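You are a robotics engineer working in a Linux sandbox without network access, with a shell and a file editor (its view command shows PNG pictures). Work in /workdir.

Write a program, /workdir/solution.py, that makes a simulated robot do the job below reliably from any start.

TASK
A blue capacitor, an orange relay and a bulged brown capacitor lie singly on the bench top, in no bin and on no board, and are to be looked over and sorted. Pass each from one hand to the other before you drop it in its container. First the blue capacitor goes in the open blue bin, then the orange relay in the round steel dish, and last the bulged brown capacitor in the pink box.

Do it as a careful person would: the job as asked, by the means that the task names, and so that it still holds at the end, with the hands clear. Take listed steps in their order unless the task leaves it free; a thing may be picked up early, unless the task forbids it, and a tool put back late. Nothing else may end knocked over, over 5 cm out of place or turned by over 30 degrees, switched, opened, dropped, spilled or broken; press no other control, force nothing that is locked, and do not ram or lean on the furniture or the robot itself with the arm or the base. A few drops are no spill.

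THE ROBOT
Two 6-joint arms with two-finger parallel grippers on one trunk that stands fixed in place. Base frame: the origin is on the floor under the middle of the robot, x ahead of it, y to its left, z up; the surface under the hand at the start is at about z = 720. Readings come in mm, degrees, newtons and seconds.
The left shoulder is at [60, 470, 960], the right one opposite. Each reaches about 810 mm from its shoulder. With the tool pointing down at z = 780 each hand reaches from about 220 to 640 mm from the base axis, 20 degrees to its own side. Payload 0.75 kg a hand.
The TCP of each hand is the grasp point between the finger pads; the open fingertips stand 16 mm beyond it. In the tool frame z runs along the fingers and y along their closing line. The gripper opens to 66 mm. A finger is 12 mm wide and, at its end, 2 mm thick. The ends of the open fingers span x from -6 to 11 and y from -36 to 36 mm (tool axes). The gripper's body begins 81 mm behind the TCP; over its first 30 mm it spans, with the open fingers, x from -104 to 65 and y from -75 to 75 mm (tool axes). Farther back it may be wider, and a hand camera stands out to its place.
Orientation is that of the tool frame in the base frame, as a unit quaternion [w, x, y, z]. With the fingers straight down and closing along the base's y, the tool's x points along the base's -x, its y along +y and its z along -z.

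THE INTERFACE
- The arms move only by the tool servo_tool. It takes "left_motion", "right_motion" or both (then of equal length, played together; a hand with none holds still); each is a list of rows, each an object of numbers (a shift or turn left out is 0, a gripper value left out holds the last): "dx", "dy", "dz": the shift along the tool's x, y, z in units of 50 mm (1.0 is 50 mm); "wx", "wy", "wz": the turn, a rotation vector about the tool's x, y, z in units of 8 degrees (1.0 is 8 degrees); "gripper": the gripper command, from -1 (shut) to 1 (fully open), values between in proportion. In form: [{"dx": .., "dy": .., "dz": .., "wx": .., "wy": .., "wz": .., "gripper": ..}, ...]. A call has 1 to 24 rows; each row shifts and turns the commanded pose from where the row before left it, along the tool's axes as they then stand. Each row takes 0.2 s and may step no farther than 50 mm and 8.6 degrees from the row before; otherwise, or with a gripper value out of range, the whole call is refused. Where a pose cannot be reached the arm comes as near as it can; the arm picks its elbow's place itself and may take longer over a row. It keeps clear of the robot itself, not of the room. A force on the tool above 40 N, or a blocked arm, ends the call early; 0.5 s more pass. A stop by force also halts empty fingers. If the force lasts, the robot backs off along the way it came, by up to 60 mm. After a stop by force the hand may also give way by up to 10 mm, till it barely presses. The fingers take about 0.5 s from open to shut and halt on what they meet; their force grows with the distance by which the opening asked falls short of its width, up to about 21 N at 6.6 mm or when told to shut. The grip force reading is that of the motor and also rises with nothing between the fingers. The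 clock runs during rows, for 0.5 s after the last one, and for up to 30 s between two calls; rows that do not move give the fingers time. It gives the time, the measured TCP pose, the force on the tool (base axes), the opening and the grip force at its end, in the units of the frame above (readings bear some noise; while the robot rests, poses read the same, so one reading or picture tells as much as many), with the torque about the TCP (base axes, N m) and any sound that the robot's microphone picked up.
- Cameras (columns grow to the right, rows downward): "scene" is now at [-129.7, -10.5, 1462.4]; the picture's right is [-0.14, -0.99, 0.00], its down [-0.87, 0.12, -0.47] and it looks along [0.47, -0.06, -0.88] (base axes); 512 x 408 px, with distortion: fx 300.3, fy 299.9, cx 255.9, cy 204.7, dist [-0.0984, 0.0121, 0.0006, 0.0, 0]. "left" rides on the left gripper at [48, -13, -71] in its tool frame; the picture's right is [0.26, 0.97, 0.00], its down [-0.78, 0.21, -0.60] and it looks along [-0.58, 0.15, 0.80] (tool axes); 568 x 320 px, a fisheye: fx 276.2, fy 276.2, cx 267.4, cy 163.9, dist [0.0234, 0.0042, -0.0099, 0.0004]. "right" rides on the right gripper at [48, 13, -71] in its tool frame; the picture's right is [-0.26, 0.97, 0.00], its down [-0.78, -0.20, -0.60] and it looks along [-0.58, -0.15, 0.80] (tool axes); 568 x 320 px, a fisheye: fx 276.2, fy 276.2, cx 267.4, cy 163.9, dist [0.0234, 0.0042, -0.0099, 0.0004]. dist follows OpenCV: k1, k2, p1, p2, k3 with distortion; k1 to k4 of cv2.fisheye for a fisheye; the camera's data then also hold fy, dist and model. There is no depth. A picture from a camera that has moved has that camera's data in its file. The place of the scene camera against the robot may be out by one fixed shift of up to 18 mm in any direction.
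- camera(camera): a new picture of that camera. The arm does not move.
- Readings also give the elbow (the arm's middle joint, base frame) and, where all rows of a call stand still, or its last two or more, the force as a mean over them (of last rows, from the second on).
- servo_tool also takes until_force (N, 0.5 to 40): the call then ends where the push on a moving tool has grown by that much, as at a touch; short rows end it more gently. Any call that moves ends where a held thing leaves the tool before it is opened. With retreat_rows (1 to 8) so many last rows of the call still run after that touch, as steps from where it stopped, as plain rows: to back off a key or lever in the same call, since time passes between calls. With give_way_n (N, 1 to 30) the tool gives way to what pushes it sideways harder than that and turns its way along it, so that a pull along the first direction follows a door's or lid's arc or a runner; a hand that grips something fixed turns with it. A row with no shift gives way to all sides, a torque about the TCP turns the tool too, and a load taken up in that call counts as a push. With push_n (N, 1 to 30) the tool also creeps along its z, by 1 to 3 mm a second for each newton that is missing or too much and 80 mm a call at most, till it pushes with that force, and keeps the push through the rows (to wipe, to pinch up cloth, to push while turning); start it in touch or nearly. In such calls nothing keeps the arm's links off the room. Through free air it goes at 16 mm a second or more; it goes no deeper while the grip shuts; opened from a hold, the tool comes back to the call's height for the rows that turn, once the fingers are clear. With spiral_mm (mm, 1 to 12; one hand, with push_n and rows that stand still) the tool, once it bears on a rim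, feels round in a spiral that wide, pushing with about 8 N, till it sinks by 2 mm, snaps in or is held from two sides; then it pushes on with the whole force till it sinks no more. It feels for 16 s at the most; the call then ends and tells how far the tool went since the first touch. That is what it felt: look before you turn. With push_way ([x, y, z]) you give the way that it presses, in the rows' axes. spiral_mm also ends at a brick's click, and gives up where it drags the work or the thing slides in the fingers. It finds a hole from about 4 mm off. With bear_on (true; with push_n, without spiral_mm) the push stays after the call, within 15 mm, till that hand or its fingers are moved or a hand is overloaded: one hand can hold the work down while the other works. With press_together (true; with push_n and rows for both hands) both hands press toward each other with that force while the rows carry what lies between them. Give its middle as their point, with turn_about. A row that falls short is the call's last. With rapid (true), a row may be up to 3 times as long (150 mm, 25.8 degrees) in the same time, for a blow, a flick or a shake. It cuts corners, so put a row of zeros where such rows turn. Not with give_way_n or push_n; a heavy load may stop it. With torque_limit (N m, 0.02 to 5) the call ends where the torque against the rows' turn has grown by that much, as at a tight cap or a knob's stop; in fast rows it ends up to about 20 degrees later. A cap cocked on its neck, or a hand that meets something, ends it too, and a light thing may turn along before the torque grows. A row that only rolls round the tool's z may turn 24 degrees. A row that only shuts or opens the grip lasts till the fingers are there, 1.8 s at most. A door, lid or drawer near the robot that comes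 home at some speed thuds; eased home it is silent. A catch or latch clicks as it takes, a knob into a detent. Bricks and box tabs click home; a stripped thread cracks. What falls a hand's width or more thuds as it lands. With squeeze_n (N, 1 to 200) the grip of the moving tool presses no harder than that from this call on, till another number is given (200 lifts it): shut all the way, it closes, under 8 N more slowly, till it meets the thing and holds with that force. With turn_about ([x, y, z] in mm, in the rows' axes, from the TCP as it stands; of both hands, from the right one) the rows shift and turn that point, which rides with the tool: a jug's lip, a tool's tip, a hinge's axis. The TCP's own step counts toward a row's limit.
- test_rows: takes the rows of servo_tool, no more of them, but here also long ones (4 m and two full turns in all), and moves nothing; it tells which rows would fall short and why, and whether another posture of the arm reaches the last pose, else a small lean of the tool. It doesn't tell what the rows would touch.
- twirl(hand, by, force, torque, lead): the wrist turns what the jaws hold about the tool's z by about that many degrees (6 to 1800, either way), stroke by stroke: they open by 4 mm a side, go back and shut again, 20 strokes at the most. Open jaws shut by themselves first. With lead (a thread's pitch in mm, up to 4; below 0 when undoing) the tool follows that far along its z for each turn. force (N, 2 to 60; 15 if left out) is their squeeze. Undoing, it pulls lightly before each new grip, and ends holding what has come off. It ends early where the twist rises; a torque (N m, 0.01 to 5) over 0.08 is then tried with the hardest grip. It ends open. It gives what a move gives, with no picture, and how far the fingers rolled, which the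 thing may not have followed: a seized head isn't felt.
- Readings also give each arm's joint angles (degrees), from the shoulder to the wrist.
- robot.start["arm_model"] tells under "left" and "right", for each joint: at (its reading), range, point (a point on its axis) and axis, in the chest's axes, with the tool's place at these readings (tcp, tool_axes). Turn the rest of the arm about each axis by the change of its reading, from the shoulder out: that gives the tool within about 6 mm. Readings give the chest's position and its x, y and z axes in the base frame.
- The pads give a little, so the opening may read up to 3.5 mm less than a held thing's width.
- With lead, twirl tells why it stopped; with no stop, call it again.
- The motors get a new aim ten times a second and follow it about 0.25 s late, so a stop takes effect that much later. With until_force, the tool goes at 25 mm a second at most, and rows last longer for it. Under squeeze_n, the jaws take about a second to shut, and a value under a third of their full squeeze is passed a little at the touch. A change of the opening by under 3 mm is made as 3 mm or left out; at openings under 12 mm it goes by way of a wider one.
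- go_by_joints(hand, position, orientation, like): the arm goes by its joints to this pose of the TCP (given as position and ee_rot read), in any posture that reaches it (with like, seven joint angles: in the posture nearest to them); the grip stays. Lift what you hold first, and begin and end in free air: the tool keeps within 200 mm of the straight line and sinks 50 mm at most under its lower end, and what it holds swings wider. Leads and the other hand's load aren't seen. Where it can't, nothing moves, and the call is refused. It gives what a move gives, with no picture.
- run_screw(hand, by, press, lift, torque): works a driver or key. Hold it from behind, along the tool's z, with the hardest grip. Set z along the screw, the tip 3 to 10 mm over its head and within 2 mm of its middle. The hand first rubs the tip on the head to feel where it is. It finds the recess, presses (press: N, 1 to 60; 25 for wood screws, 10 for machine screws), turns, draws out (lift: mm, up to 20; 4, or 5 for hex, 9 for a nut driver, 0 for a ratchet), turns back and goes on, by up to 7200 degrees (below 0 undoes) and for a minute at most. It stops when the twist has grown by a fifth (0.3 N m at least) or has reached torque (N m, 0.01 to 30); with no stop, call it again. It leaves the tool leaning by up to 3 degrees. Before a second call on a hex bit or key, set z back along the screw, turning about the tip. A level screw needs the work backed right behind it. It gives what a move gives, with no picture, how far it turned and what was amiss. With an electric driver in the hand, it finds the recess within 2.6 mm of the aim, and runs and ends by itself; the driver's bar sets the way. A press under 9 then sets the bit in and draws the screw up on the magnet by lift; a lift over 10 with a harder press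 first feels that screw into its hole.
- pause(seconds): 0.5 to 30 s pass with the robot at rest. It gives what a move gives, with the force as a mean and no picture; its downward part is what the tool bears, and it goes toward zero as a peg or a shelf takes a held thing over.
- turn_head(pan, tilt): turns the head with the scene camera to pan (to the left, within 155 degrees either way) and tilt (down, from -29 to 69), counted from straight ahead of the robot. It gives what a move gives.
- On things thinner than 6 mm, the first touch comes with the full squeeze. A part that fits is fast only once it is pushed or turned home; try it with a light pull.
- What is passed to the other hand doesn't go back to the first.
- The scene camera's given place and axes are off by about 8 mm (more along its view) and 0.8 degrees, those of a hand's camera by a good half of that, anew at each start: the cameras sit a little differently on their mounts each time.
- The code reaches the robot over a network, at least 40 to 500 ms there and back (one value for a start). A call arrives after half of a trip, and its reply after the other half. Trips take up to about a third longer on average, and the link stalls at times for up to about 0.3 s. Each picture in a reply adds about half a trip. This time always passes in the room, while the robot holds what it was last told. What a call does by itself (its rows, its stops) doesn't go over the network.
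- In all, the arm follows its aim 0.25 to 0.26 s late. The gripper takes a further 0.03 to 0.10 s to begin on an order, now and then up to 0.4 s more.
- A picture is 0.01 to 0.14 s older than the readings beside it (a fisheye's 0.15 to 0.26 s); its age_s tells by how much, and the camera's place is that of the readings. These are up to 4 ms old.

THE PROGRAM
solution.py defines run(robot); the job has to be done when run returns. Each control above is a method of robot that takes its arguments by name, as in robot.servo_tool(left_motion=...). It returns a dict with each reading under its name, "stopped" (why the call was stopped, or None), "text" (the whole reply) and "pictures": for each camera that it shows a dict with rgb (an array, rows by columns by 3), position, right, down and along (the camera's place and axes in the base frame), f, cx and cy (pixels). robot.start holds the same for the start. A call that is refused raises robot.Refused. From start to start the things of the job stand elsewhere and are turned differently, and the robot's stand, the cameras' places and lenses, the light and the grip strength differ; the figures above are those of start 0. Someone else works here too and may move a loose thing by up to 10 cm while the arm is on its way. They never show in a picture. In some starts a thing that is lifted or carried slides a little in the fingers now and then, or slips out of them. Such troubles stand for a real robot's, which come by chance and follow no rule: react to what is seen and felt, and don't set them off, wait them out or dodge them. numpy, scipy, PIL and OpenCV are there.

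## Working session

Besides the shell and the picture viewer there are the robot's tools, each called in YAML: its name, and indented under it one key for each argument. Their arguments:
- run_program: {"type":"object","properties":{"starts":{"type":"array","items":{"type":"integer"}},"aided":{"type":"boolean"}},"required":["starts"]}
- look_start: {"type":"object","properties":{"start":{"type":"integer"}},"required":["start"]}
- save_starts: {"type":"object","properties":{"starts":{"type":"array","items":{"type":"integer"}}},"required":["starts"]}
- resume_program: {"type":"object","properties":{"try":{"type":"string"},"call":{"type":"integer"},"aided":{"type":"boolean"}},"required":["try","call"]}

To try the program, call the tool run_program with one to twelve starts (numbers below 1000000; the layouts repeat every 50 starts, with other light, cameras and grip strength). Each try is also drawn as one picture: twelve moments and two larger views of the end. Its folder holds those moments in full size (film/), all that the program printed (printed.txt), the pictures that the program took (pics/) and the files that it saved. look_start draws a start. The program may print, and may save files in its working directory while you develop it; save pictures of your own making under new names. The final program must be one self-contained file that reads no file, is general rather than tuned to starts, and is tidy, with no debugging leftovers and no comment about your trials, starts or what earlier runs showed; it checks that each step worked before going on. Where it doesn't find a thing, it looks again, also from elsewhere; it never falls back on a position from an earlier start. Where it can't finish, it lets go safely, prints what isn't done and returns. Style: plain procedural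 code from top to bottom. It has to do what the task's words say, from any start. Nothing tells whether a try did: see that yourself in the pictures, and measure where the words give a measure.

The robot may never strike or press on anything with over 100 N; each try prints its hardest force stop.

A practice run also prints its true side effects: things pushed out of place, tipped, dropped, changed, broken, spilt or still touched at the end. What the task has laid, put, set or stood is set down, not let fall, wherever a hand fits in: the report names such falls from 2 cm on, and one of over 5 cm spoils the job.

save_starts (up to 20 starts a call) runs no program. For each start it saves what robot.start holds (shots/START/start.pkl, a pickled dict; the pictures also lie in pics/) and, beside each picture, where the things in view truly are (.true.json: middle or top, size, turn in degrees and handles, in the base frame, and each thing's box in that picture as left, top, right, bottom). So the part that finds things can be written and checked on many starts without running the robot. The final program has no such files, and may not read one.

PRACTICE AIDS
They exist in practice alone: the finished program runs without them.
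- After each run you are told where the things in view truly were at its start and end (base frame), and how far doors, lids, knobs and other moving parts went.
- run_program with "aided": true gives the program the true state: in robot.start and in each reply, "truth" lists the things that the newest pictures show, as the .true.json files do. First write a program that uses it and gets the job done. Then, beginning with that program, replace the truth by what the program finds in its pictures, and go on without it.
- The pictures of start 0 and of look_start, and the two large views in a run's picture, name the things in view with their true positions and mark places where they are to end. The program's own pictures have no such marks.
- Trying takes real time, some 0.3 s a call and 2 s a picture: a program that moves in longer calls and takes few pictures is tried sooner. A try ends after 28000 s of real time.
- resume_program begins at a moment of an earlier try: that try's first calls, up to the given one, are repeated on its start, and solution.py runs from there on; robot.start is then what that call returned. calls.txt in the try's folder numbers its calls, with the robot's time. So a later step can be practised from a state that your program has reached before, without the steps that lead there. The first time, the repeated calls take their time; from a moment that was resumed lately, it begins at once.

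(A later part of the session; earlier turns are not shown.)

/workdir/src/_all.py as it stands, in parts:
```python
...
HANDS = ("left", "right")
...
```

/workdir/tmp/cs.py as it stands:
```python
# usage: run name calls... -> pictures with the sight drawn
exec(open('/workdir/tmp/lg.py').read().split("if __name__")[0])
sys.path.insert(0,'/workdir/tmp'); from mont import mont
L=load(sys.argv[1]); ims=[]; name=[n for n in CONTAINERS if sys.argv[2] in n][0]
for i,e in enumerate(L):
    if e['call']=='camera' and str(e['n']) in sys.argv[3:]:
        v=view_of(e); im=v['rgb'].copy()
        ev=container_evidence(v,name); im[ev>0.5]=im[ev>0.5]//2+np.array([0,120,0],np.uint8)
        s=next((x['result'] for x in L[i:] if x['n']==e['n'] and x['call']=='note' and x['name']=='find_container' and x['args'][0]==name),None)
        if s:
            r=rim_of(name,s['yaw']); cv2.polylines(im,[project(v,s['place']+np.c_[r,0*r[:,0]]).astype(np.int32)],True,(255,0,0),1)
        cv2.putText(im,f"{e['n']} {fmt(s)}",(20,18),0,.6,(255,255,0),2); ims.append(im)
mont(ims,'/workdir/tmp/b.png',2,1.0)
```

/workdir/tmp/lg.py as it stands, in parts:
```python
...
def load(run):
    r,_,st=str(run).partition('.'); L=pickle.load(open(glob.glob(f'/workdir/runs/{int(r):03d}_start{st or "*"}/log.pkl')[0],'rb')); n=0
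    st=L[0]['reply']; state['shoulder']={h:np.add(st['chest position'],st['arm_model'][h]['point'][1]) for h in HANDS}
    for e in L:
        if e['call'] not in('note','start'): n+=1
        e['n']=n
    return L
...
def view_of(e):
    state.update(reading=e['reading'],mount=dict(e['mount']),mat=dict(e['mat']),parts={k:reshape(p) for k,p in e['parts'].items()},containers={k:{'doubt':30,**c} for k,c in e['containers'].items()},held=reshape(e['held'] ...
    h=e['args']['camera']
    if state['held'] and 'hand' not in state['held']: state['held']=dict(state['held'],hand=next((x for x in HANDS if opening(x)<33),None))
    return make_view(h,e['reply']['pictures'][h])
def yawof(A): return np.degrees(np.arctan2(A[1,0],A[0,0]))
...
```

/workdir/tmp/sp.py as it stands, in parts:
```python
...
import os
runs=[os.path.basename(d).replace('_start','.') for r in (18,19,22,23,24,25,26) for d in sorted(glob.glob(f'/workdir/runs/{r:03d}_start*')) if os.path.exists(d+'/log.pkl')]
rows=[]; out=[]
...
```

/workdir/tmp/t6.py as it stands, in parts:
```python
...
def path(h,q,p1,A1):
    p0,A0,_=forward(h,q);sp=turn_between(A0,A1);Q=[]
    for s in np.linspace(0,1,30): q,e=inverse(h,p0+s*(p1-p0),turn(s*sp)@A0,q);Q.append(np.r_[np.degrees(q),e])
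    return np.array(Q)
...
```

run_program:
  starts: [111,112,113,114,115,116,117,118,119,120,121,122]

```text
start 111: the program ran to its end; ended at 229 s after 151 calls; force stops 0; side effects: none; picture: runs/028_start111/film.png
truly, at the start (base frame, mm): blue capacitor middle [276.0, -60.0, 729.0], turned -90.0 degrees; blue parts bin middle [322.0, 250.0, 745.0], turned 162.0 degrees; orange relay middle [320.0, -6.0, 727.0], turned -60.0 degrees; steel dish middle [421.0, 45.0, 745.0], turned 177.0 degrees; bulged brown capacitor middle [256.0, 50.0, 729.0], turned -90.0 degrees; pink antistatic box middle [387.0, -166.0, 745.0], turned -35.0 degrees; sponge middle [530.0, -210.0, 736.0]; flux remover spray button middle [620.0, 135.0, 862.0], slid to -0.0 (shut 0.0, open 3.0); parts scale tare button middle [504.0, 235.0, 739.0], slid to -0.0 (shut 0.0, open 2.0); job card middle [540.0, -30.0, 720.0], turned -93.0 degrees; board brush middle [510.0, 130.0, 736.0], turned 0.0 degrees; flux remover can middle [620.0, 135.0, 785.0], turned -90.0 degrees; parts scale middle [590.0, 290.0, 729.0], turned -90.0 degrees; blue ink pad middle [640.0, -85.0, 726.0], turned -90.0 degrees; print button middle [700.0, 7.0, 784.0], slid to -0.0 (shut 0.0, open 3.0); tub lid middle [700.0, -210.0, 776.0], turned -90.0 degrees
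truly, at the end (base frame, mm): blue capacitor middle [320.0, 255.0, 733.0], turned 136.0 degrees; blue parts bin middle [322.0, 250.0, 745.0], turned 162.0 degrees; orange relay middle [418.0, 47.0, 731.0], turned 130.0 degrees; steel dish middle [419.0, 44.0, 745.0], turned 179.0 degrees; bulged brown capacitor middle [364.0, -188.0, 733.0], turned -135.0 degrees; pink antistatic box middle [387.0, -166.0, 745.0], turned -35.0 degrees; blue wiping cloth middle [432.0, -592.0, 801.0], its own corners [[309.0, -466.0, 801.0], [305.0, -705.0, 802.0], [546.0, -712.0, 801.0], [551.0, -473.0, 801.0]], 100% lying open; sponge middle [530.0, -210.0, 736.0]; parts scale middle [590.0, 290.0, 729.0], turned -90.0 degrees; top cabinet drawer middle [424.0, -590.0, 670.0], slid to 0.0 (shut 0.0, open 420.0); blue capacitor middle [537.0, 585.0, 742.0], turned -90.0 degrees; board brush middle [510.0, 130.0, 736.0], turned 0.0 degrees; red control board middle [525.0, 610.0, 727.0], turned -90.0 degrees; red bottle cap middle [720.0, -420.0, 943.0], turned -90.0 degrees; flux remover can middle [620.0, 135.0, 785.0], turned -90.0 degrees; cleaner bottle middle [720.0, -420.0, 874.0], turned -90.0 degrees
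truly, parts that move: flux remover spray button slides from 0 (shut) to 3 (open) mm: -0 at the start, -0 to -0 on the way, -0 at the end; parts scale tare button slides from 0 (shut) to 2 (open) mm: -0 at the start, -0 to -0 on the way, -0 at the end; print button slides from 0 (shut) to 3 (open) mm: -0 at the start, -0 to -0 on the way, -0 at the end; green start button slides from 0 (shut) to 3 (open) mm: -0 at the start, -0 to -0 on the way, -0 at the end; top cabinet drawer slides from 0 (shut) to 420 (open) mm: 0 at the start, 0 to 0 on the way, 0 at the end; label printer switch turns from 0 (shut) to 60 (open) degrees: 0 at the start, 0 to 0 on the way, 0 at the end
The blue capacitor is in the blue bin.
The orange relay is in the steel dish.
The brown capacitor is in the pink box.
calls 151 t 229.0

start 112: the program ran to its end; ended at 243 s after 165 calls; force stops 0; side effects: none; picture: runs/028_start112/film.png
truly, at the start (base frame, mm): blue capacitor middle [276.0, -110.0, 729.0], turned -90.0 degrees; blue parts bin middle [309.0, 227.0, 745.0], turned 84.0 degrees; orange relay middle [320.0, -56.0, 727.0], turned -60.0 degrees; steel dish middle [414.0, -74.0, 745.0], turned 51.0 degrees; bulged brown capacitor middle [256.0, 0.0, 729.0], turned -90.0 degrees; pink antistatic box middle [323.0, -251.0, 745.0], turned 19.0 degrees; sponge middle [530.0, -260.0, 736.0]; job card middle [540.0, -80.0, 720.0], turned -93.0 degrees; blue ink pad middle [640.0, -135.0, 726.0], turned -90.0 degrees; flux remover spray button middle [620.0, 85.0, 862.0], slid to -0.0 (shut 0.0, open 3.0); board brush middle [510.0, 80.0, 736.0], turned 0.0 degrees; tub lid middle [700.0, -260.0, 776.0], turned -90.0 degrees; print button middle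 [700.0, -43.0, 784.0], slid to -0.0 (shut 0.0, open 3.0); parts tub middle [700.0, -260.0, 749.0], turned -90.0 degrees; parts scale tare button middle [504.0, 185.0, 739.0], slid to -0.0 (shut 0.0, open 2.0); flux remover can middle [620.0, 85.0, 785.0], turned -90.0 degrees
truly, at the end (base frame, mm): blue capacitor middle [305.0, 212.0, 733.0], turned 124.0 degrees; blue parts bin middle [309.0, 227.0, 745.0], turned 84.0 degrees; orange relay middle [404.0, 5.0, 731.0], turned 59.0 degrees; steel dish middle [400.0, 7.0, 745.0], turned 51.0 degrees; bulged brown capacitor middle [326.0, -256.0, 733.0], turned 38.0 degrees; pink antistatic box middle [323.0, -251.0, 745.0], turned 19.0 degrees; sponge middle [530.0, -260.0, 736.0]; blue wiping cloth middle [432.0, -642.0, 801.0], its own corners [[309.0, -516.0, 801.0], [305.0, -755.0, 802.0], [546.0, -762.0, 801.0], [551.0, -523.0, 801.0]], 100% lying open; red control board middle [525.0, 560.0, 727.0], turned -90.0 degrees; parts scale middle [590.0, 240.0, 729.0], turned -90.0 degrees; top cabinet drawer middle [424.0, -640.0, 670.0], slid to 0.0 (shut 0.0, open 420.0); board brush middle [510.0, 80.0, 736.0], turned 0.0 degrees; red bottle cap middle [720.0, -470.0, 943.0], turned -90.0 degrees; cleaner bottle middle [720.0, -470.0, 874.0], turned -90.0 degrees; job card middle [540.0, -80.0, 720.0], turned -93.0 degrees; tub lid middle [700.0, -260.0, 776.0], turned -90.0 degrees
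truly, parts that move: flux remover spray button slides from 0 (shut) to 3 (open) mm: -0 at the start, -0 to -0 on the way, -0 at the end; print button slides from 0 (shut) to 3 (open) mm: -0 at the start, -0 to -0 on the way, -0 at the end; parts scale tare button slides from 0 (shut) to 2 (open) mm: -0 at the start, -0 to -0 on the way, -0 at the end; top cabinet drawer slides from 0 (shut) to 420 (open) mm: 0 at the start, 0 to 0 on the way, 0 at the end; green start button slides from 0 (shut) to 3 (open) mm: -0 at the start, -0 to -0 on the way, -0 at the end; label printer switch turns from 0 (shut) to 60 (open) degrees: 0 at the start, 0 to 0 on the way, 0 at the end; board tester switch turns from 0 (shut) to 60 (open) degrees: 0 at the start, 0 to 0 on the way, 0 at the end; label printer lid turns from 0 (shut) to 100 (open) degrees: -0 at the start, -0 to -0 on the way, -0 at the end
The blue capacitor is in the blue bin.
The orange relay is in the steel dish.
The brown capacitor is in the pink box.
calls 165 t 242.8

start 113: the program ran to its end; ended at 246 s after 163 calls; force stops 0; side effects: none; picture: runs/028_start113/film.png
truly, at the start (base frame, mm): blue capacitor middle [276.0, -160.0, 729.0], turned -90.0 degrees; blue parts bin middle [331.0, 114.0, 745.0], turned 174.0 degrees; orange relay middle [320.0, -106.0, 727.0], turned -60.0 degrees; steel dish middle [444.0, -81.0, 745.0], turned -97.0 degrees; bulged brown capacitor middle [256.0, -50.0, 729.0], turned -90.0 degrees; pink antistatic box middle [356.0, -249.0, 745.0], turned -170.0 degrees; sponge middle [530.0, -310.0, 736.0]; job card middle [540.0, -130.0, 720.0], turned -93.0 degrees; blue ink pad middle [640.0, -185.0, 726.0], turned -90.0 degrees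; tub lid middle [700.0, -310.0, 776.0], turned -90.0 degrees; flux remover spray button middle [620.0, 35.0, 862.0], slid to -0.0 (shut 0.0, open 3.0); print button middle [700.0, -93.0, 784.0], slid to -0.0 (shut 0.0, open 3.0); parts tub middle [700.0, -310.0, 749.0], turned -90.0 degrees; board brush middle [510.0, 30.0, 736.0], turned 0.0 degrees; parts scale tare button middle [504.0, 135.0, 739.0], slid to -0.0 (shut 0.0, open 2.0); flux remover can middle [620.0, 35.0, 785.0], turned -90.0 degrees
truly, at the end (base frame, mm): blue capacitor middle [333.0, 109.0, 733.0], turned -142.0 degrees; blue parts bin middle [331.0, 114.0, 745.0], turned 174.0 degrees; orange relay middle [448.0, -81.0, 731.0], turned -48.0 degrees; steel dish middle [445.0, -83.0, 745.0], turned -99.0 degrees; bulged brown capacitor middle [356.0, -256.0, 733.0], turned 35.0 degrees; pink antistatic box middle [356.0, -249.0, 745.0], turned -170.0 degrees; sponge middle [530.0, -310.0, 736.0]; red control board middle [525.0, 510.0, 727.0], turned -90.0 degrees; parts scale tare button middle [504.0, 135.0, 739.0], slid to -0.0 (shut 0.0, open 2.0); blue wiping cloth middle [432.0, -692.0, 801.0], its own corners [[309.0, -566.0, 801.0], [305.0, -805.0, 802.0], [546.0, -812.0, 801.0], [551.0, -573.0, 801.0]], 100% lying open; parts scale middle [590.0, 190.0, 729.0], turned -90.0 degrees; job card middle [540.0, -130.0, 720.0], turned -93.0 degrees; board tester switch middle [647.0, 490.0, 757.0], turned to 0.0 degrees (shut 0.0, open 60.0); blue capacitor middle [537.0, 665.0, 742.0], turned -90.0 degrees; tub lid middle [700.0, -310.0, 776.0], turned -90.0 degrees; top cabinet drawer middle [424.0, -690.0, 670.0], slid to 0.0 (shut 0.0, open 420.0)
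truly, parts that move: flux remover spray button slides from 0 (shut) to 3 (open) mm: -0 at the start, -0 to -0 on the way, -0 at the end; print button slides from 0 (shut) to 3 (open) mm: -0 at the start, -0 to -0 on the way, -0 at the end; parts scale tare button slides from 0 (shut) to 2 (open) mm: -0 at the start, -0 to -0 on the way, -0 at the end; green start button slides from 0 (shut) to 3 (open) mm: -0 at the start, -0 to -0 on the way, -0 at the end; board tester switch turns from 0 (shut) to 60 (open) degrees: 0 at the start, 0 to 0 on the way, 0 at the end; label printer switch turns from 0 (shut) to 60 (open) degrees: 0 at the start, 0 to 0 on the way, 0 at the end; label printer lid turns from 0 (shut) to 100 (open) degrees: -0 at the start, -0 to -0 on the way, -0 at the end; top cabinet drawer slides from 0 (shut) to 420 (open) mm: 0 at the start, 0 to 0 on the way, 0 at the end
F find_held ['blue c'] ['reach_in'] 44
The blue capacitor is in the blue bin.
The orange relay is in the steel dish.
The brown capacitor is in the pink box.
calls 163 t 245.7

start 114: the program ran to its end; ended at 233 s after 157 calls; force stops 0; side effects: none; picture: runs/028_start114/film.png
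truly, at the start (base frame, mm): blue capacitor middle [326.0, -110.0, 729.0], turned -90.0 degrees; blue parts bin middle [379.0, 224.0, 745.0], turned -82.0 degrees; orange relay middle [370.0, -56.0, 727.0], turned -60.0 degrees; steel dish middle [489.0, -29.0, 745.0], turned 95.0 degrees; bulged brown capacitor middle [306.0, 0.0, 729.0], turned -90.0 degrees; pink antistatic box middle [417.0, -239.0, 745.0], turned 131.0 degrees; board brush middle [560.0, 80.0, 736.0], turned 0.0 degrees; parts scale tare button middle [554.0, 185.0, 739.0], slid to -0.0 (shut 0.0, open 2.0); sponge middle [580.0, -260.0, 736.0]; flux remover spray button middle [670.0, 85.0, 862.0], slid to -0.0 (shut 0.0, open 3.0); job card middle [590.0, -80.0, 720.0], turned -93.0 degrees
truly, at the end (base frame, mm): blue capacitor middle [385.0, 218.0, 733.0], turned 141.0 degrees; blue parts bin middle [379.0, 224.0, 745.0], turned -82.0 degrees; orange relay middle [488.0, -25.0, 731.0], turned -43.0 degrees; steel dish middle [481.0, -33.0, 745.0], turned 94.0 degrees; bulged brown capacitor middle [412.0, -244.0, 733.0], turned 33.0 degrees; pink antistatic box middle [417.0, -239.0, 745.0], turned 131.0 degrees; blue wiping cloth middle [482.0, -642.0, 801.0], its own corners [[359.0, -516.0, 801.0], [355.0, -755.0, 802.0], [596.0, -762.0, 801.0], [601.0, -523.0, 801.0]], 100% lying open; sponge middle [580.0, -260.0, 736.0]; red control board middle [575.0, 560.0, 727.0], turned -90.0 degrees; parts scale middle [640.0, 240.0, 729.0], turned -90.0 degrees; top cabinet drawer middle [474.0, -640.0, 670.0], slid to 0.0 (shut 0.0, open 420.0); board brush middle [560.0, 80.0, 736.0], turned 0.0 degrees
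truly, parts that move: parts scale tare button slides from 0 (shut) to 2 (open) mm: -0 at the start, -0 to -0 on the way, -0 at the end; flux remover spray button slides from 0 (shut) to 3 (open) mm: -0 at the start, -0 to -0 on the way, -0 at the end; top cabinet drawer slides from 0 (shut) to 420 (open) mm: 0 at the start, 0 to 0 on the way, 0 at the end; green start button slides from 0 (shut) to 3 (open) mm: -0 at the start, -0 to -0 on the way, -0 at the end; print button slides from 0 (shut) to 3 (open) mm: -0 at the start, -0 to -0 on the way, -0 at the end; label printer switch turns from 0 (shut) to 60 (open) degrees: 0 at the start, 0 to 0 on the way, 0 at the end; label printer lid turns from 0 (shut) to 100 (open) degrees: -0 at the start, -0 to -0 on the way, -0 at the end
The blue capacitor is in the blue bin.
The orange relay is in the steel dish.
The brown capacitor is in the pink box.
calls 157 t 232.9

start 115: the program ran to its end; ended at 303 s after 170 calls; force stops 0; side effects: none; picture: runs/028_start115/film.png
truly, at the start (base frame, mm): blue capacitor middle [276.0, -110.0, 729.0], turned -90.0 degrees; blue parts bin middle [310.0, 218.0, 745.0], turned -116.0 degrees; orange relay middle [320.0, -56.0, 727.0], turned -60.0 degrees; steel dish middle [426.0, -5.0, 745.0], turned 91.0 degrees; bulged brown capacitor middle [256.0, 0.0, 729.0], turned -90.0 degrees; pink antistatic box middle [372.0, -190.0, 745.0], turned 108.0 degrees; flux remover spray button middle [620.0, 85.0, 862.0], slid to -0.0 (shut 0.0, open 3.0); parts scale tare button middle [504.0, 185.0, 739.0], slid to -0.0 (shut 0.0, open 2.0); board brush middle [510.0, 80.0, 736.0], turned 0.0 degrees; flux remover can middle [620.0, 85.0,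 785.0], turned -90.0 degrees; job card middle [540.0, -80.0, 720.0], turned -93.0 degrees; parts scale middle [590.0, 240.0, 729.0], turned -90.0 degrees; sponge middle [530.0, -260.0, 736.0]
truly, at the end (base frame, mm): blue capacitor middle [301.0, 238.0, 733.0], turned -51.0 degrees; blue parts bin middle [310.0, 218.0, 745.0], turned -116.0 degrees; orange relay middle [421.0, -7.0, 731.0], turned -33.0 degrees; steel dish middle [419.0, -11.0, 745.0], turned 94.0 degrees; bulged brown capacitor middle [299.0, -234.0, 733.0], turned 50.0 degrees; pink antistatic box middle [300.0, -228.0, 745.0], turned 109.0 degrees; sponge middle [530.0, -260.0, 736.0]; blue wiping cloth middle [432.0, -642.0, 801.0], its own corners [[309.0, -516.0, 801.0], [305.0, -755.0, 802.0], [546.0, -762.0, 801.0], [551.0, -523.0, 801.0]], 100% lying open; parts scale tare button middle [504.0, 185.0, 739.0], slid to -0.0 (shut 0.0, open 2.0); red control board middle [525.0, 560.0, 727.0], turned -90.0 degrees; parts scale middle [590.0, 240.0, 729.0], turned -90.0 degrees; top cabinet drawer middle [424.0, -640.0, 670.0], slid to 0.0 (shut 0.0, open 420.0); board brush middle [510.0, 80.0, 736.0], turned 0.0 degrees; red bottle cap middle [720.0, -470.0, 943.0], turned -90.0 degrees; cleaner bottle middle [720.0, -470.0, 874.0], turned -90.0 degrees; job card middle [540.0, -80.0, 720.0], turned -93.0 degrees
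truly, parts that move: flux remover spray button slides from 0 (shut) to 3 (open) mm: -0 at the start, -0 to -0 on the way, -0 at the end; parts scale tare button slides from 0 (shut) to 2 (open) mm: -0 at the start, -0 to -0 on the way, -0 at the end; green start button slides from 0 (shut) to 3 (open) mm: -0 at the start, -0 to -0 on the way, -0 at the end; board tester switch turns from 0 (shut) to 60 (open) degrees: 0 at the start, 0 to 0 on the way, 0 at the end; top cabinet drawer slides from 0 (shut) to 420 (open) mm: 0 at the start, 0 to 0 on the way, 0 at the end; label printer switch turns from 0 (shut) to 60 (open) degrees: 0 at the start, 0 to 0 on the way, 0 at the end; print button slides from 0 (shut) to 3 (open) mm: -0 at the start, -0 to -0 on the way, -0 at the end; label printer lid turns from 0 (shut) to 100 (open) degrees: -0 at the start, -0 to -0 on the way, -0 at the end
The blue capacitor is in the blue bin.
The orange relay is in the steel dish.
The brown capacitor is in the pink box.
calls 170 t 302.7

start 116: the program ran to its end; ended at 275 s after 155 calls; force stops 0; side effects: none; picture: runs/028_start116/film.png
truly, at the start (base frame, mm): blue capacitor middle [326.0, -110.0, 729.0], turned -90.0 degrees; blue parts bin middle [381.0, 166.0, 745.0], turned -78.0 degrees; orange relay middle [370.0, -56.0, 727.0], turned -60.0 degrees; steel dish middle [485.0, -73.0, 745.0], turned 25.0 degrees; bulged brown capacitor middle [306.0, 0.0, 729.0], turned -90.0 degrees; pink antistatic box middle [367.0, -261.0, 745.0], turned 132.0 degrees; flux remover spray button middle [670.0, 85.0, 862.0], slid to -0.0 (shut 0.0, open 3.0); board brush middle [560.0, 80.0, 736.0], turned 0.0 degrees; parts scale tare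 button middle [554.0, 185.0, 739.0], slid to -0.0 (shut 0.0, open 2.0); flux remover can middle [670.0, 85.0, 785.0], turned -90.0 degrees; sponge middle [580.0, -260.0, 736.0]; job card middle [590.0, -80.0, 720.0], turned -93.0 degrees
truly, at the end (base frame, mm): blue capacitor middle [357.0, 185.0, 733.0], turned -47.0 degrees; blue parts bin middle [381.0, 166.0, 745.0], turned -78.0 degrees; orange relay middle [487.0, -71.0, 731.0], turned -50.0 degrees; steel dish middle [485.0, -73.0, 745.0], turned 25.0 degrees; bulged brown capacitor middle [360.0, -271.0, 733.0], turned -149.0 degrees; pink antistatic box middle [368.0, -262.0, 745.0], turned 132.0 degrees; blue wiping cloth middle [482.0, -642.0, 801.0], its own corners [[359.0, -516.0, 801.0], [355.0, -755.0, 802.0], [596.0, -762.0, 801.0], [601.0, -523.0, 801.0]], 100% lying open; sponge middle [580.0, -260.0, 736.0]; parts scale tare button middle [554.0, 185.0, 739.0], slid to -0.0 (shut 0.0, open 2.0); red control board middle [575.0, 560.0, 727.0], turned -90.0 degrees; parts scale middle [640.0, 240.0, 729.0], turned -90.0 degrees; top cabinet drawer middle [474.0, -640.0, 670.0], slid to 0.0 (shut 0.0, open 420.0); board brush middle [560.0, 80.0, 736.0], turned 0.0 degrees
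truly, parts that move: flux remover spray button slides from 0 (shut) to 3 (open) mm: -0 at the start, -0 to -0 on the way, -0 at the end; parts scale tare button slides from 0 (shut) to 2 (open) mm: -0 at the start, -0 to -0 on the way, -0 at the end; top cabinet drawer slides from 0 (shut) to 420 (open) mm: 0 at the start, 0 to 0 on the way, 0 at the end; green start button slides from 0 (shut) to 3 (open) mm: -0 at the start, -0 to -0 on the way, -0 at the end; label printer switch turns from 0 (shut) to 60 (open) degrees: 0 at the start, 0 to 0 on the way, 0 at the end; print button slides from 0 (shut) to 3 (open) mm: -0 at the start, -0 to -0 on the way, -0 at the end
The blue capacitor is in the blue bin.
The orange relay is in the steel dish.
The brown capacitor is in the pink box.
calls 155 t 274.4

start 117: the program ran to its end; ended at 170 s after 84 calls; force stops 0; side effects: none; picture: runs/028_start117/film.png
truly, at the start (base frame, mm): blue capacitor middle [326.0, -160.0, 729.0], turned -90.0 degrees; blue parts bin middle [311.0, 143.0, 745.0], turned 90.0 degrees; orange relay middle [370.0, -106.0, 727.0], turned -60.0 degrees; steel dish middle [462.0, -138.0, 745.0], turned 73.0 degrees; bulged brown capacitor middle [306.0, -50.0, 729.0], turned -90.0 degrees; pink antistatic box middle [329.0, -332.0, 745.0], turned -102.0 degrees; board brush middle [560.0, 30.0, 736.0], turned 0.0 degrees; parts scale tare button middle [554.0, 135.0, 739.0], slid to -0.0 (shut 0.0, open 2.0); flux remover spray button middle [670.0, 35.0, 862.0], slid to -0.0 (shut 0.0, open 3.0); sponge middle [580.0, -310.0, 736.0]
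truly, at the end (base frame, mm): blue capacitor middle [326.0, -160.0, 729.0], turned -90.0 degrees; blue parts bin middle [311.0, 143.0, 745.0], turned 90.0 degrees; orange relay middle [370.0, -106.0, 727.0], turned -60.0 degrees; steel dish middle [462.0, -138.0, 745.0], turned 73.0 degrees; bulged brown capacitor middle [306.0, -50.0, 729.0], turned -90.0 degrees; pink antistatic box middle [329.0, -332.0, 745.0], turned -102.0 degrees; sponge middle [580.0, -310.0, 736.0]; blue capacitor middle [587.0, 485.0, 742.0], turned -90.0 degrees; red control board middle [575.0, 510.0, 727.0], turned -90.0 degrees; blue wiping cloth middle [482.0, -692.0, 801.0], its own corners [[360.0, -566.0, 801.0], [355.0, -805.0, 802.0], [597.0, -812.0, 801.0], [601.0, -573.0, 801.0]], 100% lying open; parts scale tare button middle [554.0, 135.0, 739.0], slid to -0.0 (shut 0.0, open 2.0); job card middle [590.0, -130.0, 720.0], turned -93.0 degrees; parts scale middle [640.0, 190.0, 729.0], turned -90.0 degrees
truly, parts that move: parts scale tare button slides from 0 (shut) to 2 (open) mm: -0 at the start, -0 to -0 on the way, -0 at the end; flux remover spray button slides from 0 (shut) to 3 (open) mm: -0 at the start, -0 to -0 on the way, -0 at the end; green start button slides from 0 (shut) to 3 (open) mm: -0 at the start, -0 to -0 on the way, -0 at the end; print button slides from 0 (shut) to 3 (open) mm: -0 at the start, -0 to -0 on the way, -0 at the end
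F search ['blue b'] ['locate'] 82
Not done: the blue capacitor is not known to be in the blue bin.
Not done: the orange relay is not known to be in the steel dish.
Not done: the brown capacitor is not known to be in the pink box.
calls 84 t 169.5

start 118: the program ran to its end; ended at 247 s after 149 calls; force stops 0; side effects: none; picture: runs/028_start118/film.png
truly, at the start (base frame, mm): blue capacitor middle [326.0, -60.0, 729.0], turned -90.0 degrees; blue parts bin middle [348.0, 213.0, 745.0], turned 62.0 degrees; orange relay middle [370.0, -6.0, 727.0], turned -60.0 degrees; steel dish middle [479.0, -6.0, 745.0], turned 179.0 degrees; bulged brown capacitor middle [306.0, 50.0, 729.0], turned -90.0 degrees; pink antistatic box middle [328.0, -195.0, 745.0], turned 84.0 degrees; parts scale tare button middle [554.0, 235.0, 739.0], slid to -0.0 (shut 0.0, open 2.0); flux remover spray button middle [670.0, 135.0, 862.0], slid to -0.0 (shut 0.0, open 3.0); board brush middle [560.0, 130.0, 736.0], turned 0.0 degrees; sponge middle [580.0, -210.0, 736.0]; flux remover can middle [670.0, 135.0, 785.0], turned -90.0 degrees; job card middle [590.0, -30.0, 720.0], turned -93.0 degrees; parts scale middle [640.0, 290.0, 729.0], turned -90.0 degrees
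truly, at the end (base frame, mm): blue capacitor middle [340.0, 219.0, 733.0], turned 137.0 degrees; blue parts bin middle [348.0, 213.0, 745.0], turned 62.0 degrees; orange relay middle [483.0, -2.0, 731.0], turned 38.0 degrees; steel dish middle [477.0, -7.0, 745.0], turned 179.0 degrees; bulged brown capacitor middle [298.0, -223.0, 733.0], turned 42.0 degrees; pink antistatic box middle [328.0, -195.0, 745.0], turned 84.0 degrees; blue wiping cloth middle [482.0, -592.0, 801.0], its own corners [[360.0, -466.0, 801.0], [355.0, -705.0, 802.0], [597.0, -712.0, 801.0], [601.0, -473.0, 801.0]], 100% lying open; sponge middle [580.0, -210.0, 736.0]; top cabinet drawer middle [474.0, -590.0, 670.0], slid to 0.0 (shut 0.0, open 420.0); parts scale middle [640.0, 290.0, 729.0], turned -90.0 degrees; board brush middle [560.0, 130.0, 736.0], turned 0.0 degrees; red control board middle [575.0, 610.0, 727.0], turned -90.0 degrees; flux remover spray button middle [670.0, 135.0, 862.0], slid to -0.0 (shut 0.0, open 3.0); green start button middle [697.0, 440.0, 752.0], slid to -0.0 (shut 0.0, open 3.0)
truly, parts that move: parts scale tare button slides from 0 (shut) to 2 (open) mm: -0 at the start, -0 to -0 on the way, -0 at the end; flux remover spray button slides from 0 (shut) to 3 (open) mm: -0 at the start, -0 to -0 on the way, -0 at the end; green start button slides from 0 (shut) to 3 (open) mm: -0 at the start, -0 to -0 on the way, -0 at the end; top cabinet drawer slides from 0 (shut) to 420 (open) mm: 0 at the start, 0 to 0 on the way, 0 at the end; label printer switch turns from 0 (shut) to 60 (open) degrees: 0 at the start, 0 to 0 on the way, 0 at the end; print button slides from 0 (shut) to 3 (open) mm: -0 at the start, -0 to -0 on the way, -0 at the end
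The blue capacitor is in the blue bin.
The orange relay is in the steel dish.
The brown capacitor is in the pink box.
calls 149 t 247.2

start 119: the program ran to its end; ended at 278 s after 172 calls; force stops 0; side effects: none; picture: runs/028_start119/film.png
truly, at the start (base frame, mm): blue capacitor middle [276.0, -160.0, 729.0], turned -90.0 degrees; blue parts bin middle [323.0, 118.0, 745.0], turned -29.0 degrees; orange relay middle [320.0, -106.0, 727.0], turned -60.0 degrees; steel dish middle [402.0, -128.0, 745.0], turned -97.0 degrees; bulged brown capacitor middle [256.0, -50.0, 729.0], turned -90.0 degrees; pink antistatic box middle [319.0, -279.0, 745.0], turned 85.0 degrees; sponge middle [530.0, -310.0, 736.0]; flux remover spray button middle [620.0, 35.0, 862.0], slid to -0.0 (shut 0.0, open 3.0); board brush middle [510.0, 30.0, 736.0], turned 0.0 degrees; parts scale tare button middle [504.0, 135.0, 739.0], slid to -0.0 (shut 0.0, open 2.0); job card middle [540.0, -130.0, 720.0], turned -93.0 degrees; flux remover can middle [620.0, 35.0, 785.0], turned -90.0 degrees; blue ink pad middle [640.0, -185.0, 726.0], turned -90.0 degrees
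truly, at the end (base frame, mm): blue capacitor middle [293.0, 152.0, 733.0], turned 128.0 degrees; blue parts bin middle [323.0, 118.0, 745.0], turned -29.0 degrees; orange relay middle [404.0, -129.0, 731.0], turned -47.0 degrees; steel dish middle [405.0, -129.0, 745.0], turned -98.0 degrees; bulged brown capacitor middle [323.0, -282.0, 733.0], turned 36.0 degrees; pink antistatic box middle [319.0, -279.0, 745.0], turned 85.0 degrees; sponge middle [530.0, -310.0, 736.0]; blue capacitor middle [537.0, 485.0, 742.0], turned -90.0 degrees; red control board middle [525.0, 510.0, 727.0], turned -90.0 degrees; parts scale tare button middle [504.0, 135.0, 739.0], slid to -0.0 (shut 0.0, open 2.0); blue wiping cloth middle [432.0, -692.0, 801.0], its own corners [[309.0, -566.0, 801.0], [305.0, -805.0, 802.0], [546.0, -812.0, 801.0], [551.0, -573.0, 801.0]], 100% lying open; green start button middle [647.0, 340.0, 752.0], slid to -0.0 (shut 0.0, open 3.0); parts scale middle [590.0, 190.0, 729.0], turned -90.0 degrees; job card middle [540.0, -130.0, 720.0], turned -93.0 degrees; board tester switch middle [647.0, 490.0, 757.0], turned to 0.0 degrees (shut 0.0, open 60.0); blue capacitor middle [537.0, 665.0, 742.0], turned -90.0 degrees
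truly, parts that move: flux remover spray button slides from 0 (shut) to 3 (open) mm: -0 at the start, -0 to -0 on the way, -0 at the end; parts scale tare button slides from 0 (shut) to 2 (open) mm: -0 at the start, -0 to -0 on the way, -0 at the end; green start button slides from 0 (shut) to 3 (open) mm: -0 at the start, -0 to -0 on the way, -0 at the end; board tester switch turns from 0 (shut) to 60 (open) degrees: 0 at the start, 0 to 0 on the way, 0 at the end; print button slides from 0 (shut) to 3 (open) mm: -0 at the start, -0 to -0 on the way, -0 at the end; label printer switch turns from 0 (shut) to 60 (open) degrees: 0 at the start, 0 to 0 on the way, 0 at the end; label printer lid turns from 0 (shut) to 100 (open) degrees: -0 at the start, -0 to -0 on the way, -0 at the end; top cabinet drawer slides from 0 (shut) to 420 (open) mm: 0 at the start, 0 to 0 on the way, 0 at the end
F descend ['right', 'blue c'] ['pick'] 27
The blue capacitor is in the blue bin.
The orange relay is in the steel dish.
The brown capacitor is in the pink box.
calls 172 t 278.3

start 120: the program ran to its end; ended at 278 s after 161 calls; force stops 0; side effects: none; picture: runs/028_start120/film.png
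truly, at the start (base frame, mm): blue capacitor middle [326.0, -60.0, 729.0], turned -90.0 degrees; blue parts bin middle [323.0, 196.0, 745.0], turned 0.0 degrees; orange relay middle [370.0, -6.0, 727.0], turned -60.0 degrees; steel dish middle [477.0, -7.0, 745.0], turned -34.0 degrees; bulged brown capacitor middle [306.0, 50.0, 729.0], turned -90.0 degrees; pink antistatic box middle [345.0, -159.0, 745.0], turned 112.0 degrees; parts scale tare button middle [554.0, 235.0, 739.0], slid to -0.0 (shut 0.0, open 2.0); board brush middle [560.0, 130.0, 736.0], turned 0.0 degrees; flux remover spray button middle [670.0, 135.0, 862.0], slid to -0.0 (shut 0.0, open 3.0); flux remover can middle [670.0, 135.0, 785.0], turned -90.0 degrees; sponge middle [580.0, -210.0, 736.0]; parts scale middle [640.0, 290.0, 729.0], turned -90.0 degrees; job card middle [590.0, -30.0, 720.0], turned -93.0 degrees; label printer switch middle [750.0, 63.0, 789.0], turned to 0.0 degrees (shut 0.0, open 60.0)
truly, at the end (base frame, mm): blue capacitor middle [315.0, 197.0, 733.0], turned 130.0 degrees; blue parts bin middle [323.0, 196.0, 745.0], turned 0.0 degrees; orange relay middle [482.0, 3.0, 731.0], turned -121.0 degrees; steel dish middle [477.0, -7.0, 745.0], turned -34.0 degrees; bulged brown capacitor middle [348.0, -159.0, 733.0], turned -46.0 degrees; pink antistatic box middle [345.0, -159.0, 745.0], turned 112.0 degrees; blue wiping cloth middle [482.0, -592.0, 801.0], its own corners [[360.0, -466.0, 801.0], [355.0, -705.0, 802.0], [597.0, -712.0, 801.0], [601.0, -473.0, 801.0]], 100% lying open; parts scale tare button middle [554.0, 235.0, 739.0], slid to -0.0 (shut 0.0, open 2.0); sponge middle [580.0, -210.0, 736.0]; top cabinet drawer middle [474.0, -590.0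, 670.0], slid to 0.0 (shut 0.0, open 420.0); parts scale middle [640.0, 290.0, 729.0], turned -90.0 degrees; board brush middle [560.0, 130.0, 736.0], turned 0.0 degrees; red control board middle [575.0, 610.0, 727.0], turned -90.0 degrees
truly, parts that move: parts scale tare button slides from 0 (shut) to 2 (open) mm: -0 at the start, -0 to -0 on the way, -0 at the end; flux remover spray button slides from 0 (shut) to 3 (open) mm: -0 at the start, -0 to -0 on the way, -0 at the end; label printer switch turns from 0 (shut) to 60 (open) degrees: 0 at the start, 0 to 0 on the way, 0 at the end; top cabinet drawer slides from 0 (shut) to 420 (open) mm: 0 at the start, 0 to 0 on the way, 0 at the end; green start button slides from 0 (shut) to 3 (open) mm: -0 at the start, -0 to -0 on the way, -0 at the end; print button slides from 0 (shut) to 3 (open) mm: -0 at the start, -0 to -0 on the way, -0 at the end
The blue capacitor is in the blue bin.
The orange relay is in the steel dish.
The brown capacitor is in the pink box.
calls 161 t 277.7

start 121: the program ran to its end; ended at 239 s after 152 calls; force stops 0; side effects: none; picture: runs/028_start121/film.png
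truly, at the start (base frame, mm): blue capacitor middle [326.0, -110.0, 729.0], turned -90.0 degrees; blue parts bin middle [360.0, 267.0, 745.0], turned -124.0 degrees; orange relay middle [370.0, -56.0, 727.0], turned -60.0 degrees; steel dish middle [484.0, -74.0, 745.0], turned -96.0 degrees; bulged brown capacitor middle [306.0, 0.0, 729.0], turned -90.0 degrees; pink antistatic box middle [345.0, -246.0, 745.0], turned -17.0 degrees; sponge middle [580.0, -260.0, 736.0]; parts scale tare button middle [554.0, 185.0, 739.0], slid to -0.0 (shut 0.0, open 2.0); board brush middle [560.0, 80.0, 736.0], turned 0.0 degrees; job card middle [590.0, -80.0, 720.0], turned -93.0 degrees; flux remover spray button middle [670.0, 85.0, 862.0], slid to -0.0 (shut 0.0, open 3.0); flux remover can middle [670.0, 85.0, 785.0], turned -90.0 degrees; parts scale middle [640.0, 240.0, 729.0], turned -90.0 degrees; blue ink pad middle [690.0, -135.0, 726.0], turned -90.0 degrees; tub lid middle [750.0, -260.0, 776.0], turned -90.0 degrees
truly, at the end (base frame, mm): blue capacitor middle [364.0, 265.0, 733.0], turned 145.0 degrees; blue parts bin middle [360.0, 267.0, 745.0], turned -124.0 degrees; orange relay middle [488.0, -70.0, 731.0], turned -45.0 degrees; steel dish middle [484.0, -74.0, 745.0], turned -96.0 degrees; bulged brown capacitor middle [334.0, -253.0, 733.0], turned -141.0 degrees; pink antistatic box middle [345.0, -246.0, 745.0], turned -17.0 degrees; blue wiping cloth middle [482.0, -642.0, 801.0], its own corners [[359.0, -516.0, 801.0], [355.0, -755.0, 802.0], [596.0, -762.0, 801.0], [601.0, -523.0, 801.0]], 100% lying open; sponge middle [580.0, -260.0, 736.0]; red control board middle [575.0, 560.0, 727.0], turned -90.0 degrees; top cabinet drawer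 middle [474.0, -640.0, 670.0], slid to 0.0 (shut 0.0, open 420.0); parts scale middle [640.0, 240.0, 729.0], turned -90.0 degrees; board brush middle [560.0, 80.0, 736.0], turned 0.0 degrees
truly, parts that move: parts scale tare button slides from 0 (shut) to 2 (open) mm: -0 at the start, -0 to -0 on the way, -0 at the end; flux remover spray button slides from 0 (shut) to 3 (open) mm: -0 at the start, -0 to -0 on the way, -0 at the end; top cabinet drawer slides from 0 (shut) to 420 (open) mm: 0 at the start, 0 to 0 on the way, 0 at the end; green start button slides from 0 (shut) to 3 (open) mm: -0 at the start, -0 to -0 on the way, -0 at the end; print button slides from 0 (shut) to 3 (open) mm: -0 at the start, -0 to -0 on the way, -0 at the end; label printer switch turns from 0 (shut) to 60 (open) degrees: 0 at the start, 0 to 0 on the way, 0 at the end
The blue capacitor is in the blue bin.
The orange relay is in the steel dish.
The brown capacitor is in the pink box.
calls 152 t 239.3

start 122: the program ran to its end; ended at 245 s after 168 calls; force stops 0; side effects: none; picture: runs/028_start122/film.png
truly, at the start (base frame, mm): blue capacitor middle [326.0, -110.0, 729.0], turned -90.0 degrees; blue parts bin middle [361.0, 163.0, 745.0], turned 29.0 degrees; orange relay middle [370.0, -56.0, 727.0], turned -60.0 degrees; steel dish middle [468.0, -29.0, 745.0], turned -157.0 degrees; bulged brown capacitor middle [306.0, 0.0, 729.0], turned -90.0 degrees; pink antistatic box middle [335.0, -257.0, 745.0], turned -13.0 degrees; sponge middle [580.0, -260.0, 736.0]; job card middle [590.0, -80.0, 720.0], turned -93.0 degrees; tub lid middle [750.0, -260.0, 776.0], turned -90.0 degrees; blue ink pad middle [690.0, -135.0, 726.0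], turned -90.0 degrees; parts tub middle [750.0, -260.0, 749.0], turned -90.0 degrees; red bottle cap middle [770.0, -470.0, 943.0], turned -90.0 degrees; cleaner bottle middle [770.0, -470.0, 874.0], turned -90.0 degrees; board brush middle [560.0, 80.0, 736.0], turned 0.0 degrees; print button middle [750.0, -43.0, 784.0], slid to -0.0 (shut 0.0, open 3.0); flux remover spray button middle [670.0, 85.0, 862.0], slid to -0.0 (shut 0.0, open 3.0)
truly, at the end (base frame, mm): blue capacitor middle [367.0, 153.0, 733.0], turned 117.0 degrees; blue parts bin middle [361.0, 163.0, 745.0], turned 29.0 degrees; orange relay middle [472.0, -33.0, 731.0], turned -53.0 degrees; steel dish middle [470.0, -38.0, 745.0], turned -157.0 degrees; bulged brown capacitor middle [337.0, -263.0, 733.0], turned -151.0 degrees; pink antistatic box middle [335.0, -257.0, 745.0], turned -13.0 degrees; blue wiping cloth middle [482.0, -642.0, 801.0], its own corners [[360.0, -516.0, 801.0], [355.0, -755.0, 802.0], [597.0, -762.0, 801.0], [601.0, -523.0, 801.0]], 100% lying open; sponge middle [580.0, -260.0, 736.0]; parts scale tare button middle [554.0, 185.0, 739.0], slid to -0.0 (shut 0.0, open 2.0); red control board middle [575.0, 560.0, 727.0], turned -90.0 degrees; parts scale middle [640.0, 240.0, 729.0], turned -90.0 degrees; top cabinet drawer middle [474.0, -640.0, 670.0], slid to 0.0 (shut 0.0, open 420.0); board brush middle [560.0, 80.0, 736.0], turned 0.0 degrees
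truly, parts that move: print button slides from 0 (shut) to 3 (open) mm: -0 at the start, -0 to -0 on the way, -0 at the end; flux remover spray button slides from 0 (shut) to 3 (open) mm: -0 at the start, -0 to -0 on the way, -0 at the end; parts scale tare button slides from 0 (shut) to 2 (open) mm: -0 at the start, -0 to -0 on the way, -0 at the end; top cabinet drawer slides from 0 (shut) to 420 (open) mm: 0 at the start, 0 to 0 on the way, 0 at the end; green start button slides from 0 (shut) to 3 (open) mm: -0 at the start, -0 to -0 on the way, -0 at the end; label printer switch turns from 0 (shut) to 60 (open) degrees: 0 at the start, 0 to 0 on the way, 0 at the end
The blue capacitor is in the blue bin.
The orange relay is in the steel dish.
The brown capacitor is in the pink box.
calls 168 t 245.2
```

```bash
cd /workdir && python tmp/lg.py 28.117 1 30 "blue bin" | cut -c1-110 | grep -v "^[0-9]* [lr] "; python - <<'E'
exec(open('/workdir/tmp/lg.py').read().split("if __name__")[0])
L=load('28.117'); c=[e for e in L if e['call']=='camera']; print(c[-1]['mat'], [e['n'] for e in c][:14])
E
python tmp/cs.py 28.117 bin $(python tmp/lg.py 28.117 1 30 | grep look | cut -d' ' -f1 | head -6)
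```

```text
6 look left []
      find_container ['blue bin'] [296.  130.2] y87 0.66 d22
8 look left []
12 look right []
      find_container ['blue bin'] [296. 138.] y90 0.40 d44
14 look right []
18 look left ['locate']
20 look left ['locate']
22 look left ['locate']
24 look left ['locate']
26 look left ['search']
28 look left ['search']
30 look left ['search']
{'left': array([-0.3,  0.2], dtype=float32), 'right': array([-0.2,  0.1], dtype=float32)} [6, 8, 12, 14, 18, 20, 22, 24, 26, 28, 30, 32, 34, 36]
```

View /workdir/tmp/b.png

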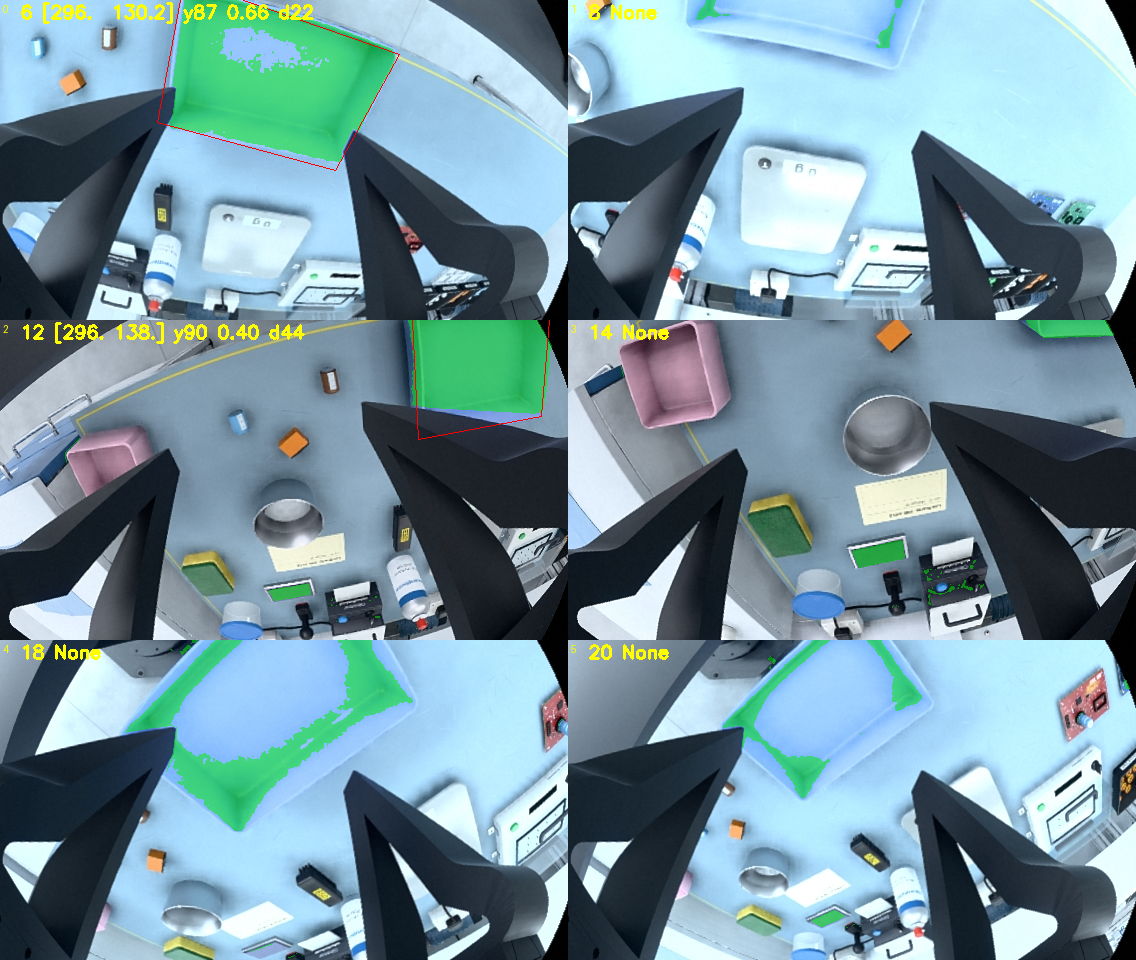

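```bash
cd /workdir && python - <<'E'
exec(open('/workdir/tmp/lg.py').read().split("if __name__")[0])
np.set_printoptions(precision=3)
L=load('28.117'); c={e['n']:e for e in L if e['call']=='camera'}
print(c[18]['mat'])
for n,pts in {6:[(260,50),(260,100),(480,140),(100,60),(300,190)],8:[(230,10),(230,45),(230,100),(400,120)],18:[(250,70),(200,150),(340,90),(450,60),(300,190),(230,230)],20:[(250,60),(230,130),(450,80),(280,190)]}.items():
    v=view_of(c[n]); im=cv2.blur(v['rgb'],(7,7))
    print(n,'mat share %.2f'%v['mat'].mean(),'sat share %.2f'%(v['rgb'][...,2]>250).mean())
    for x,y in pts: print('   ',(x,y),im[y,x],'red %.2f blue %.2f'%(v['red'][y,x],v['blue'][y,x]),v['light'][y,x])
E
cat > tmp/satstat.py <<'E'
exec(open('/workdir/tmp/lg.py').read().split("if __name__")[0])
import os
runs=[os.path.basename(d).replace('_start','.') for r in (18,19,22,23,24,25,26,27,28) for d in sorted(glob.glob(f'/workdir/runs/{r:03d}_start*')) if os.path.exists(d+'/log.pkl')]
out=[]
for run in runs:
    L=load(run)
    for h in HANDS:
        c=[e for e in L if e['call']=='camera' and e['args']['camera']==h][:12]
        out.append((round(float(max((e['reply']['pictures'][h]['rgb'][...,2]>250).mean() for e in c)),2),run,h,np.round(c[-1]['mat'].get(h,np.zeros(2)).astype(float),2).tolist()))
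print(*sorted(out,reverse=True)[:14],sep='\n'); print(len(out))
E
python tmp/satstat.py
```

```text
{'left': array([-0.258,  0.151], dtype=float32), 'right': array([-0.182,  0.122], dtype=float32)}
6 mat share 0.32 sat share 0.31
    (260, 50) [152 198 255] red -0.00 blue 0.10 [0.948 0.954 1.056]
    (260, 100) [135 184 255] red -0.05 blue 0.17 [0.846 0.891 1.063]
    (480, 140) [157 204 237] red -0.00 blue -0.01 [0.988 0.995 0.993]
    (100, 60) [164 213 249] red 0.00 blue 0.00 [1.033 1.04  1.044]
    (300, 190) [164 213 249] red 0.00 blue 0.01 [1.029 1.031 1.041]
8 mat share 0.21 sat share 0.56
    (230, 10) [171 224 255] red -0.01 blue -0.03 [0.996 1.006 0.982]
    (230, 45) [175 221 245] red 0.04 blue -0.09 [1.137 1.091 0.982]
    (230, 100) [181 235 255] red -0.00 blue -0.07 [1.052 1.058 0.983]
    (400, 120) [190 246 254] red 0.00 blue -0.12 [1.106 1.109 0.982]
18 mat share 0.32 sat share 0.44
    (250, 70) [155 205 255] red -0.01 blue 0.06 [0.95  0.969 1.038]
    (200, 150) [123 179 255] red -0.11 blue 0.19 [0.755 0.851 1.038]
    (340, 90) [131 184 254] red -0.07 blue 0.17 [0.805 0.873 1.038]
    (450, 60) [168 218 254] red 0.00 blue -0.00 [1.033 1.034 1.035]
    (300, 190) [173 225 254] red 0.00 blue -0.03 [1.065 1.067 1.037]
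    (230, 230) [173 225 255] red -0.00 blue -0.03 [1.058 1.068 1.037]
20 mat share 0.28 sat share 0.40
    (250, 60) [159 210 254] red -0.01 blue 0.04 [0.972 0.989 1.033]
    (230, 130) [ 87 138 228] red -0.20 blue 0.34 [0.517 0.639 0.909]
    (450, 80) [188 242 254] red 0.01 blue -0.10 [1.143 1.141 1.033]
    (280, 190) [163 212 247] red -0.00 blue 0.00 [0.983 0.992 0.997]
(0.59, '028.117', 'left', [-0.26, 0.15])
(0.49, '022.57', 'left', [-0.16, 0.1])
(0.48, '025.73', 'left', [-0.2, 0.17])
(0.47, '023.57', 'left', [-0.16, 0.1])
(0.46, '025.62', 'left', [-0.21, 0.17])
(0.45, '027.103', 'left', [-0.19, 0.09])
(0.45, '026.73', 'left', [-0.2, 0.16])
(0.45, '025.72', 'left', [-0.22, 0.17])
(0.45, '019.28', 'left', [-0.23, 0.15])
(0.44, '023.62', 'left', [-0.21, 0.17])
(0.43, '028.113', 'left', [-0.17, 0.11])
(0.43, '024.67', 'left', [-0.21, 0.11])
(0.41, '028.119', 'left', [-0.22, 0.17])
(0.41, '022.50', 'left', [-0.19, 0.12])
148
```

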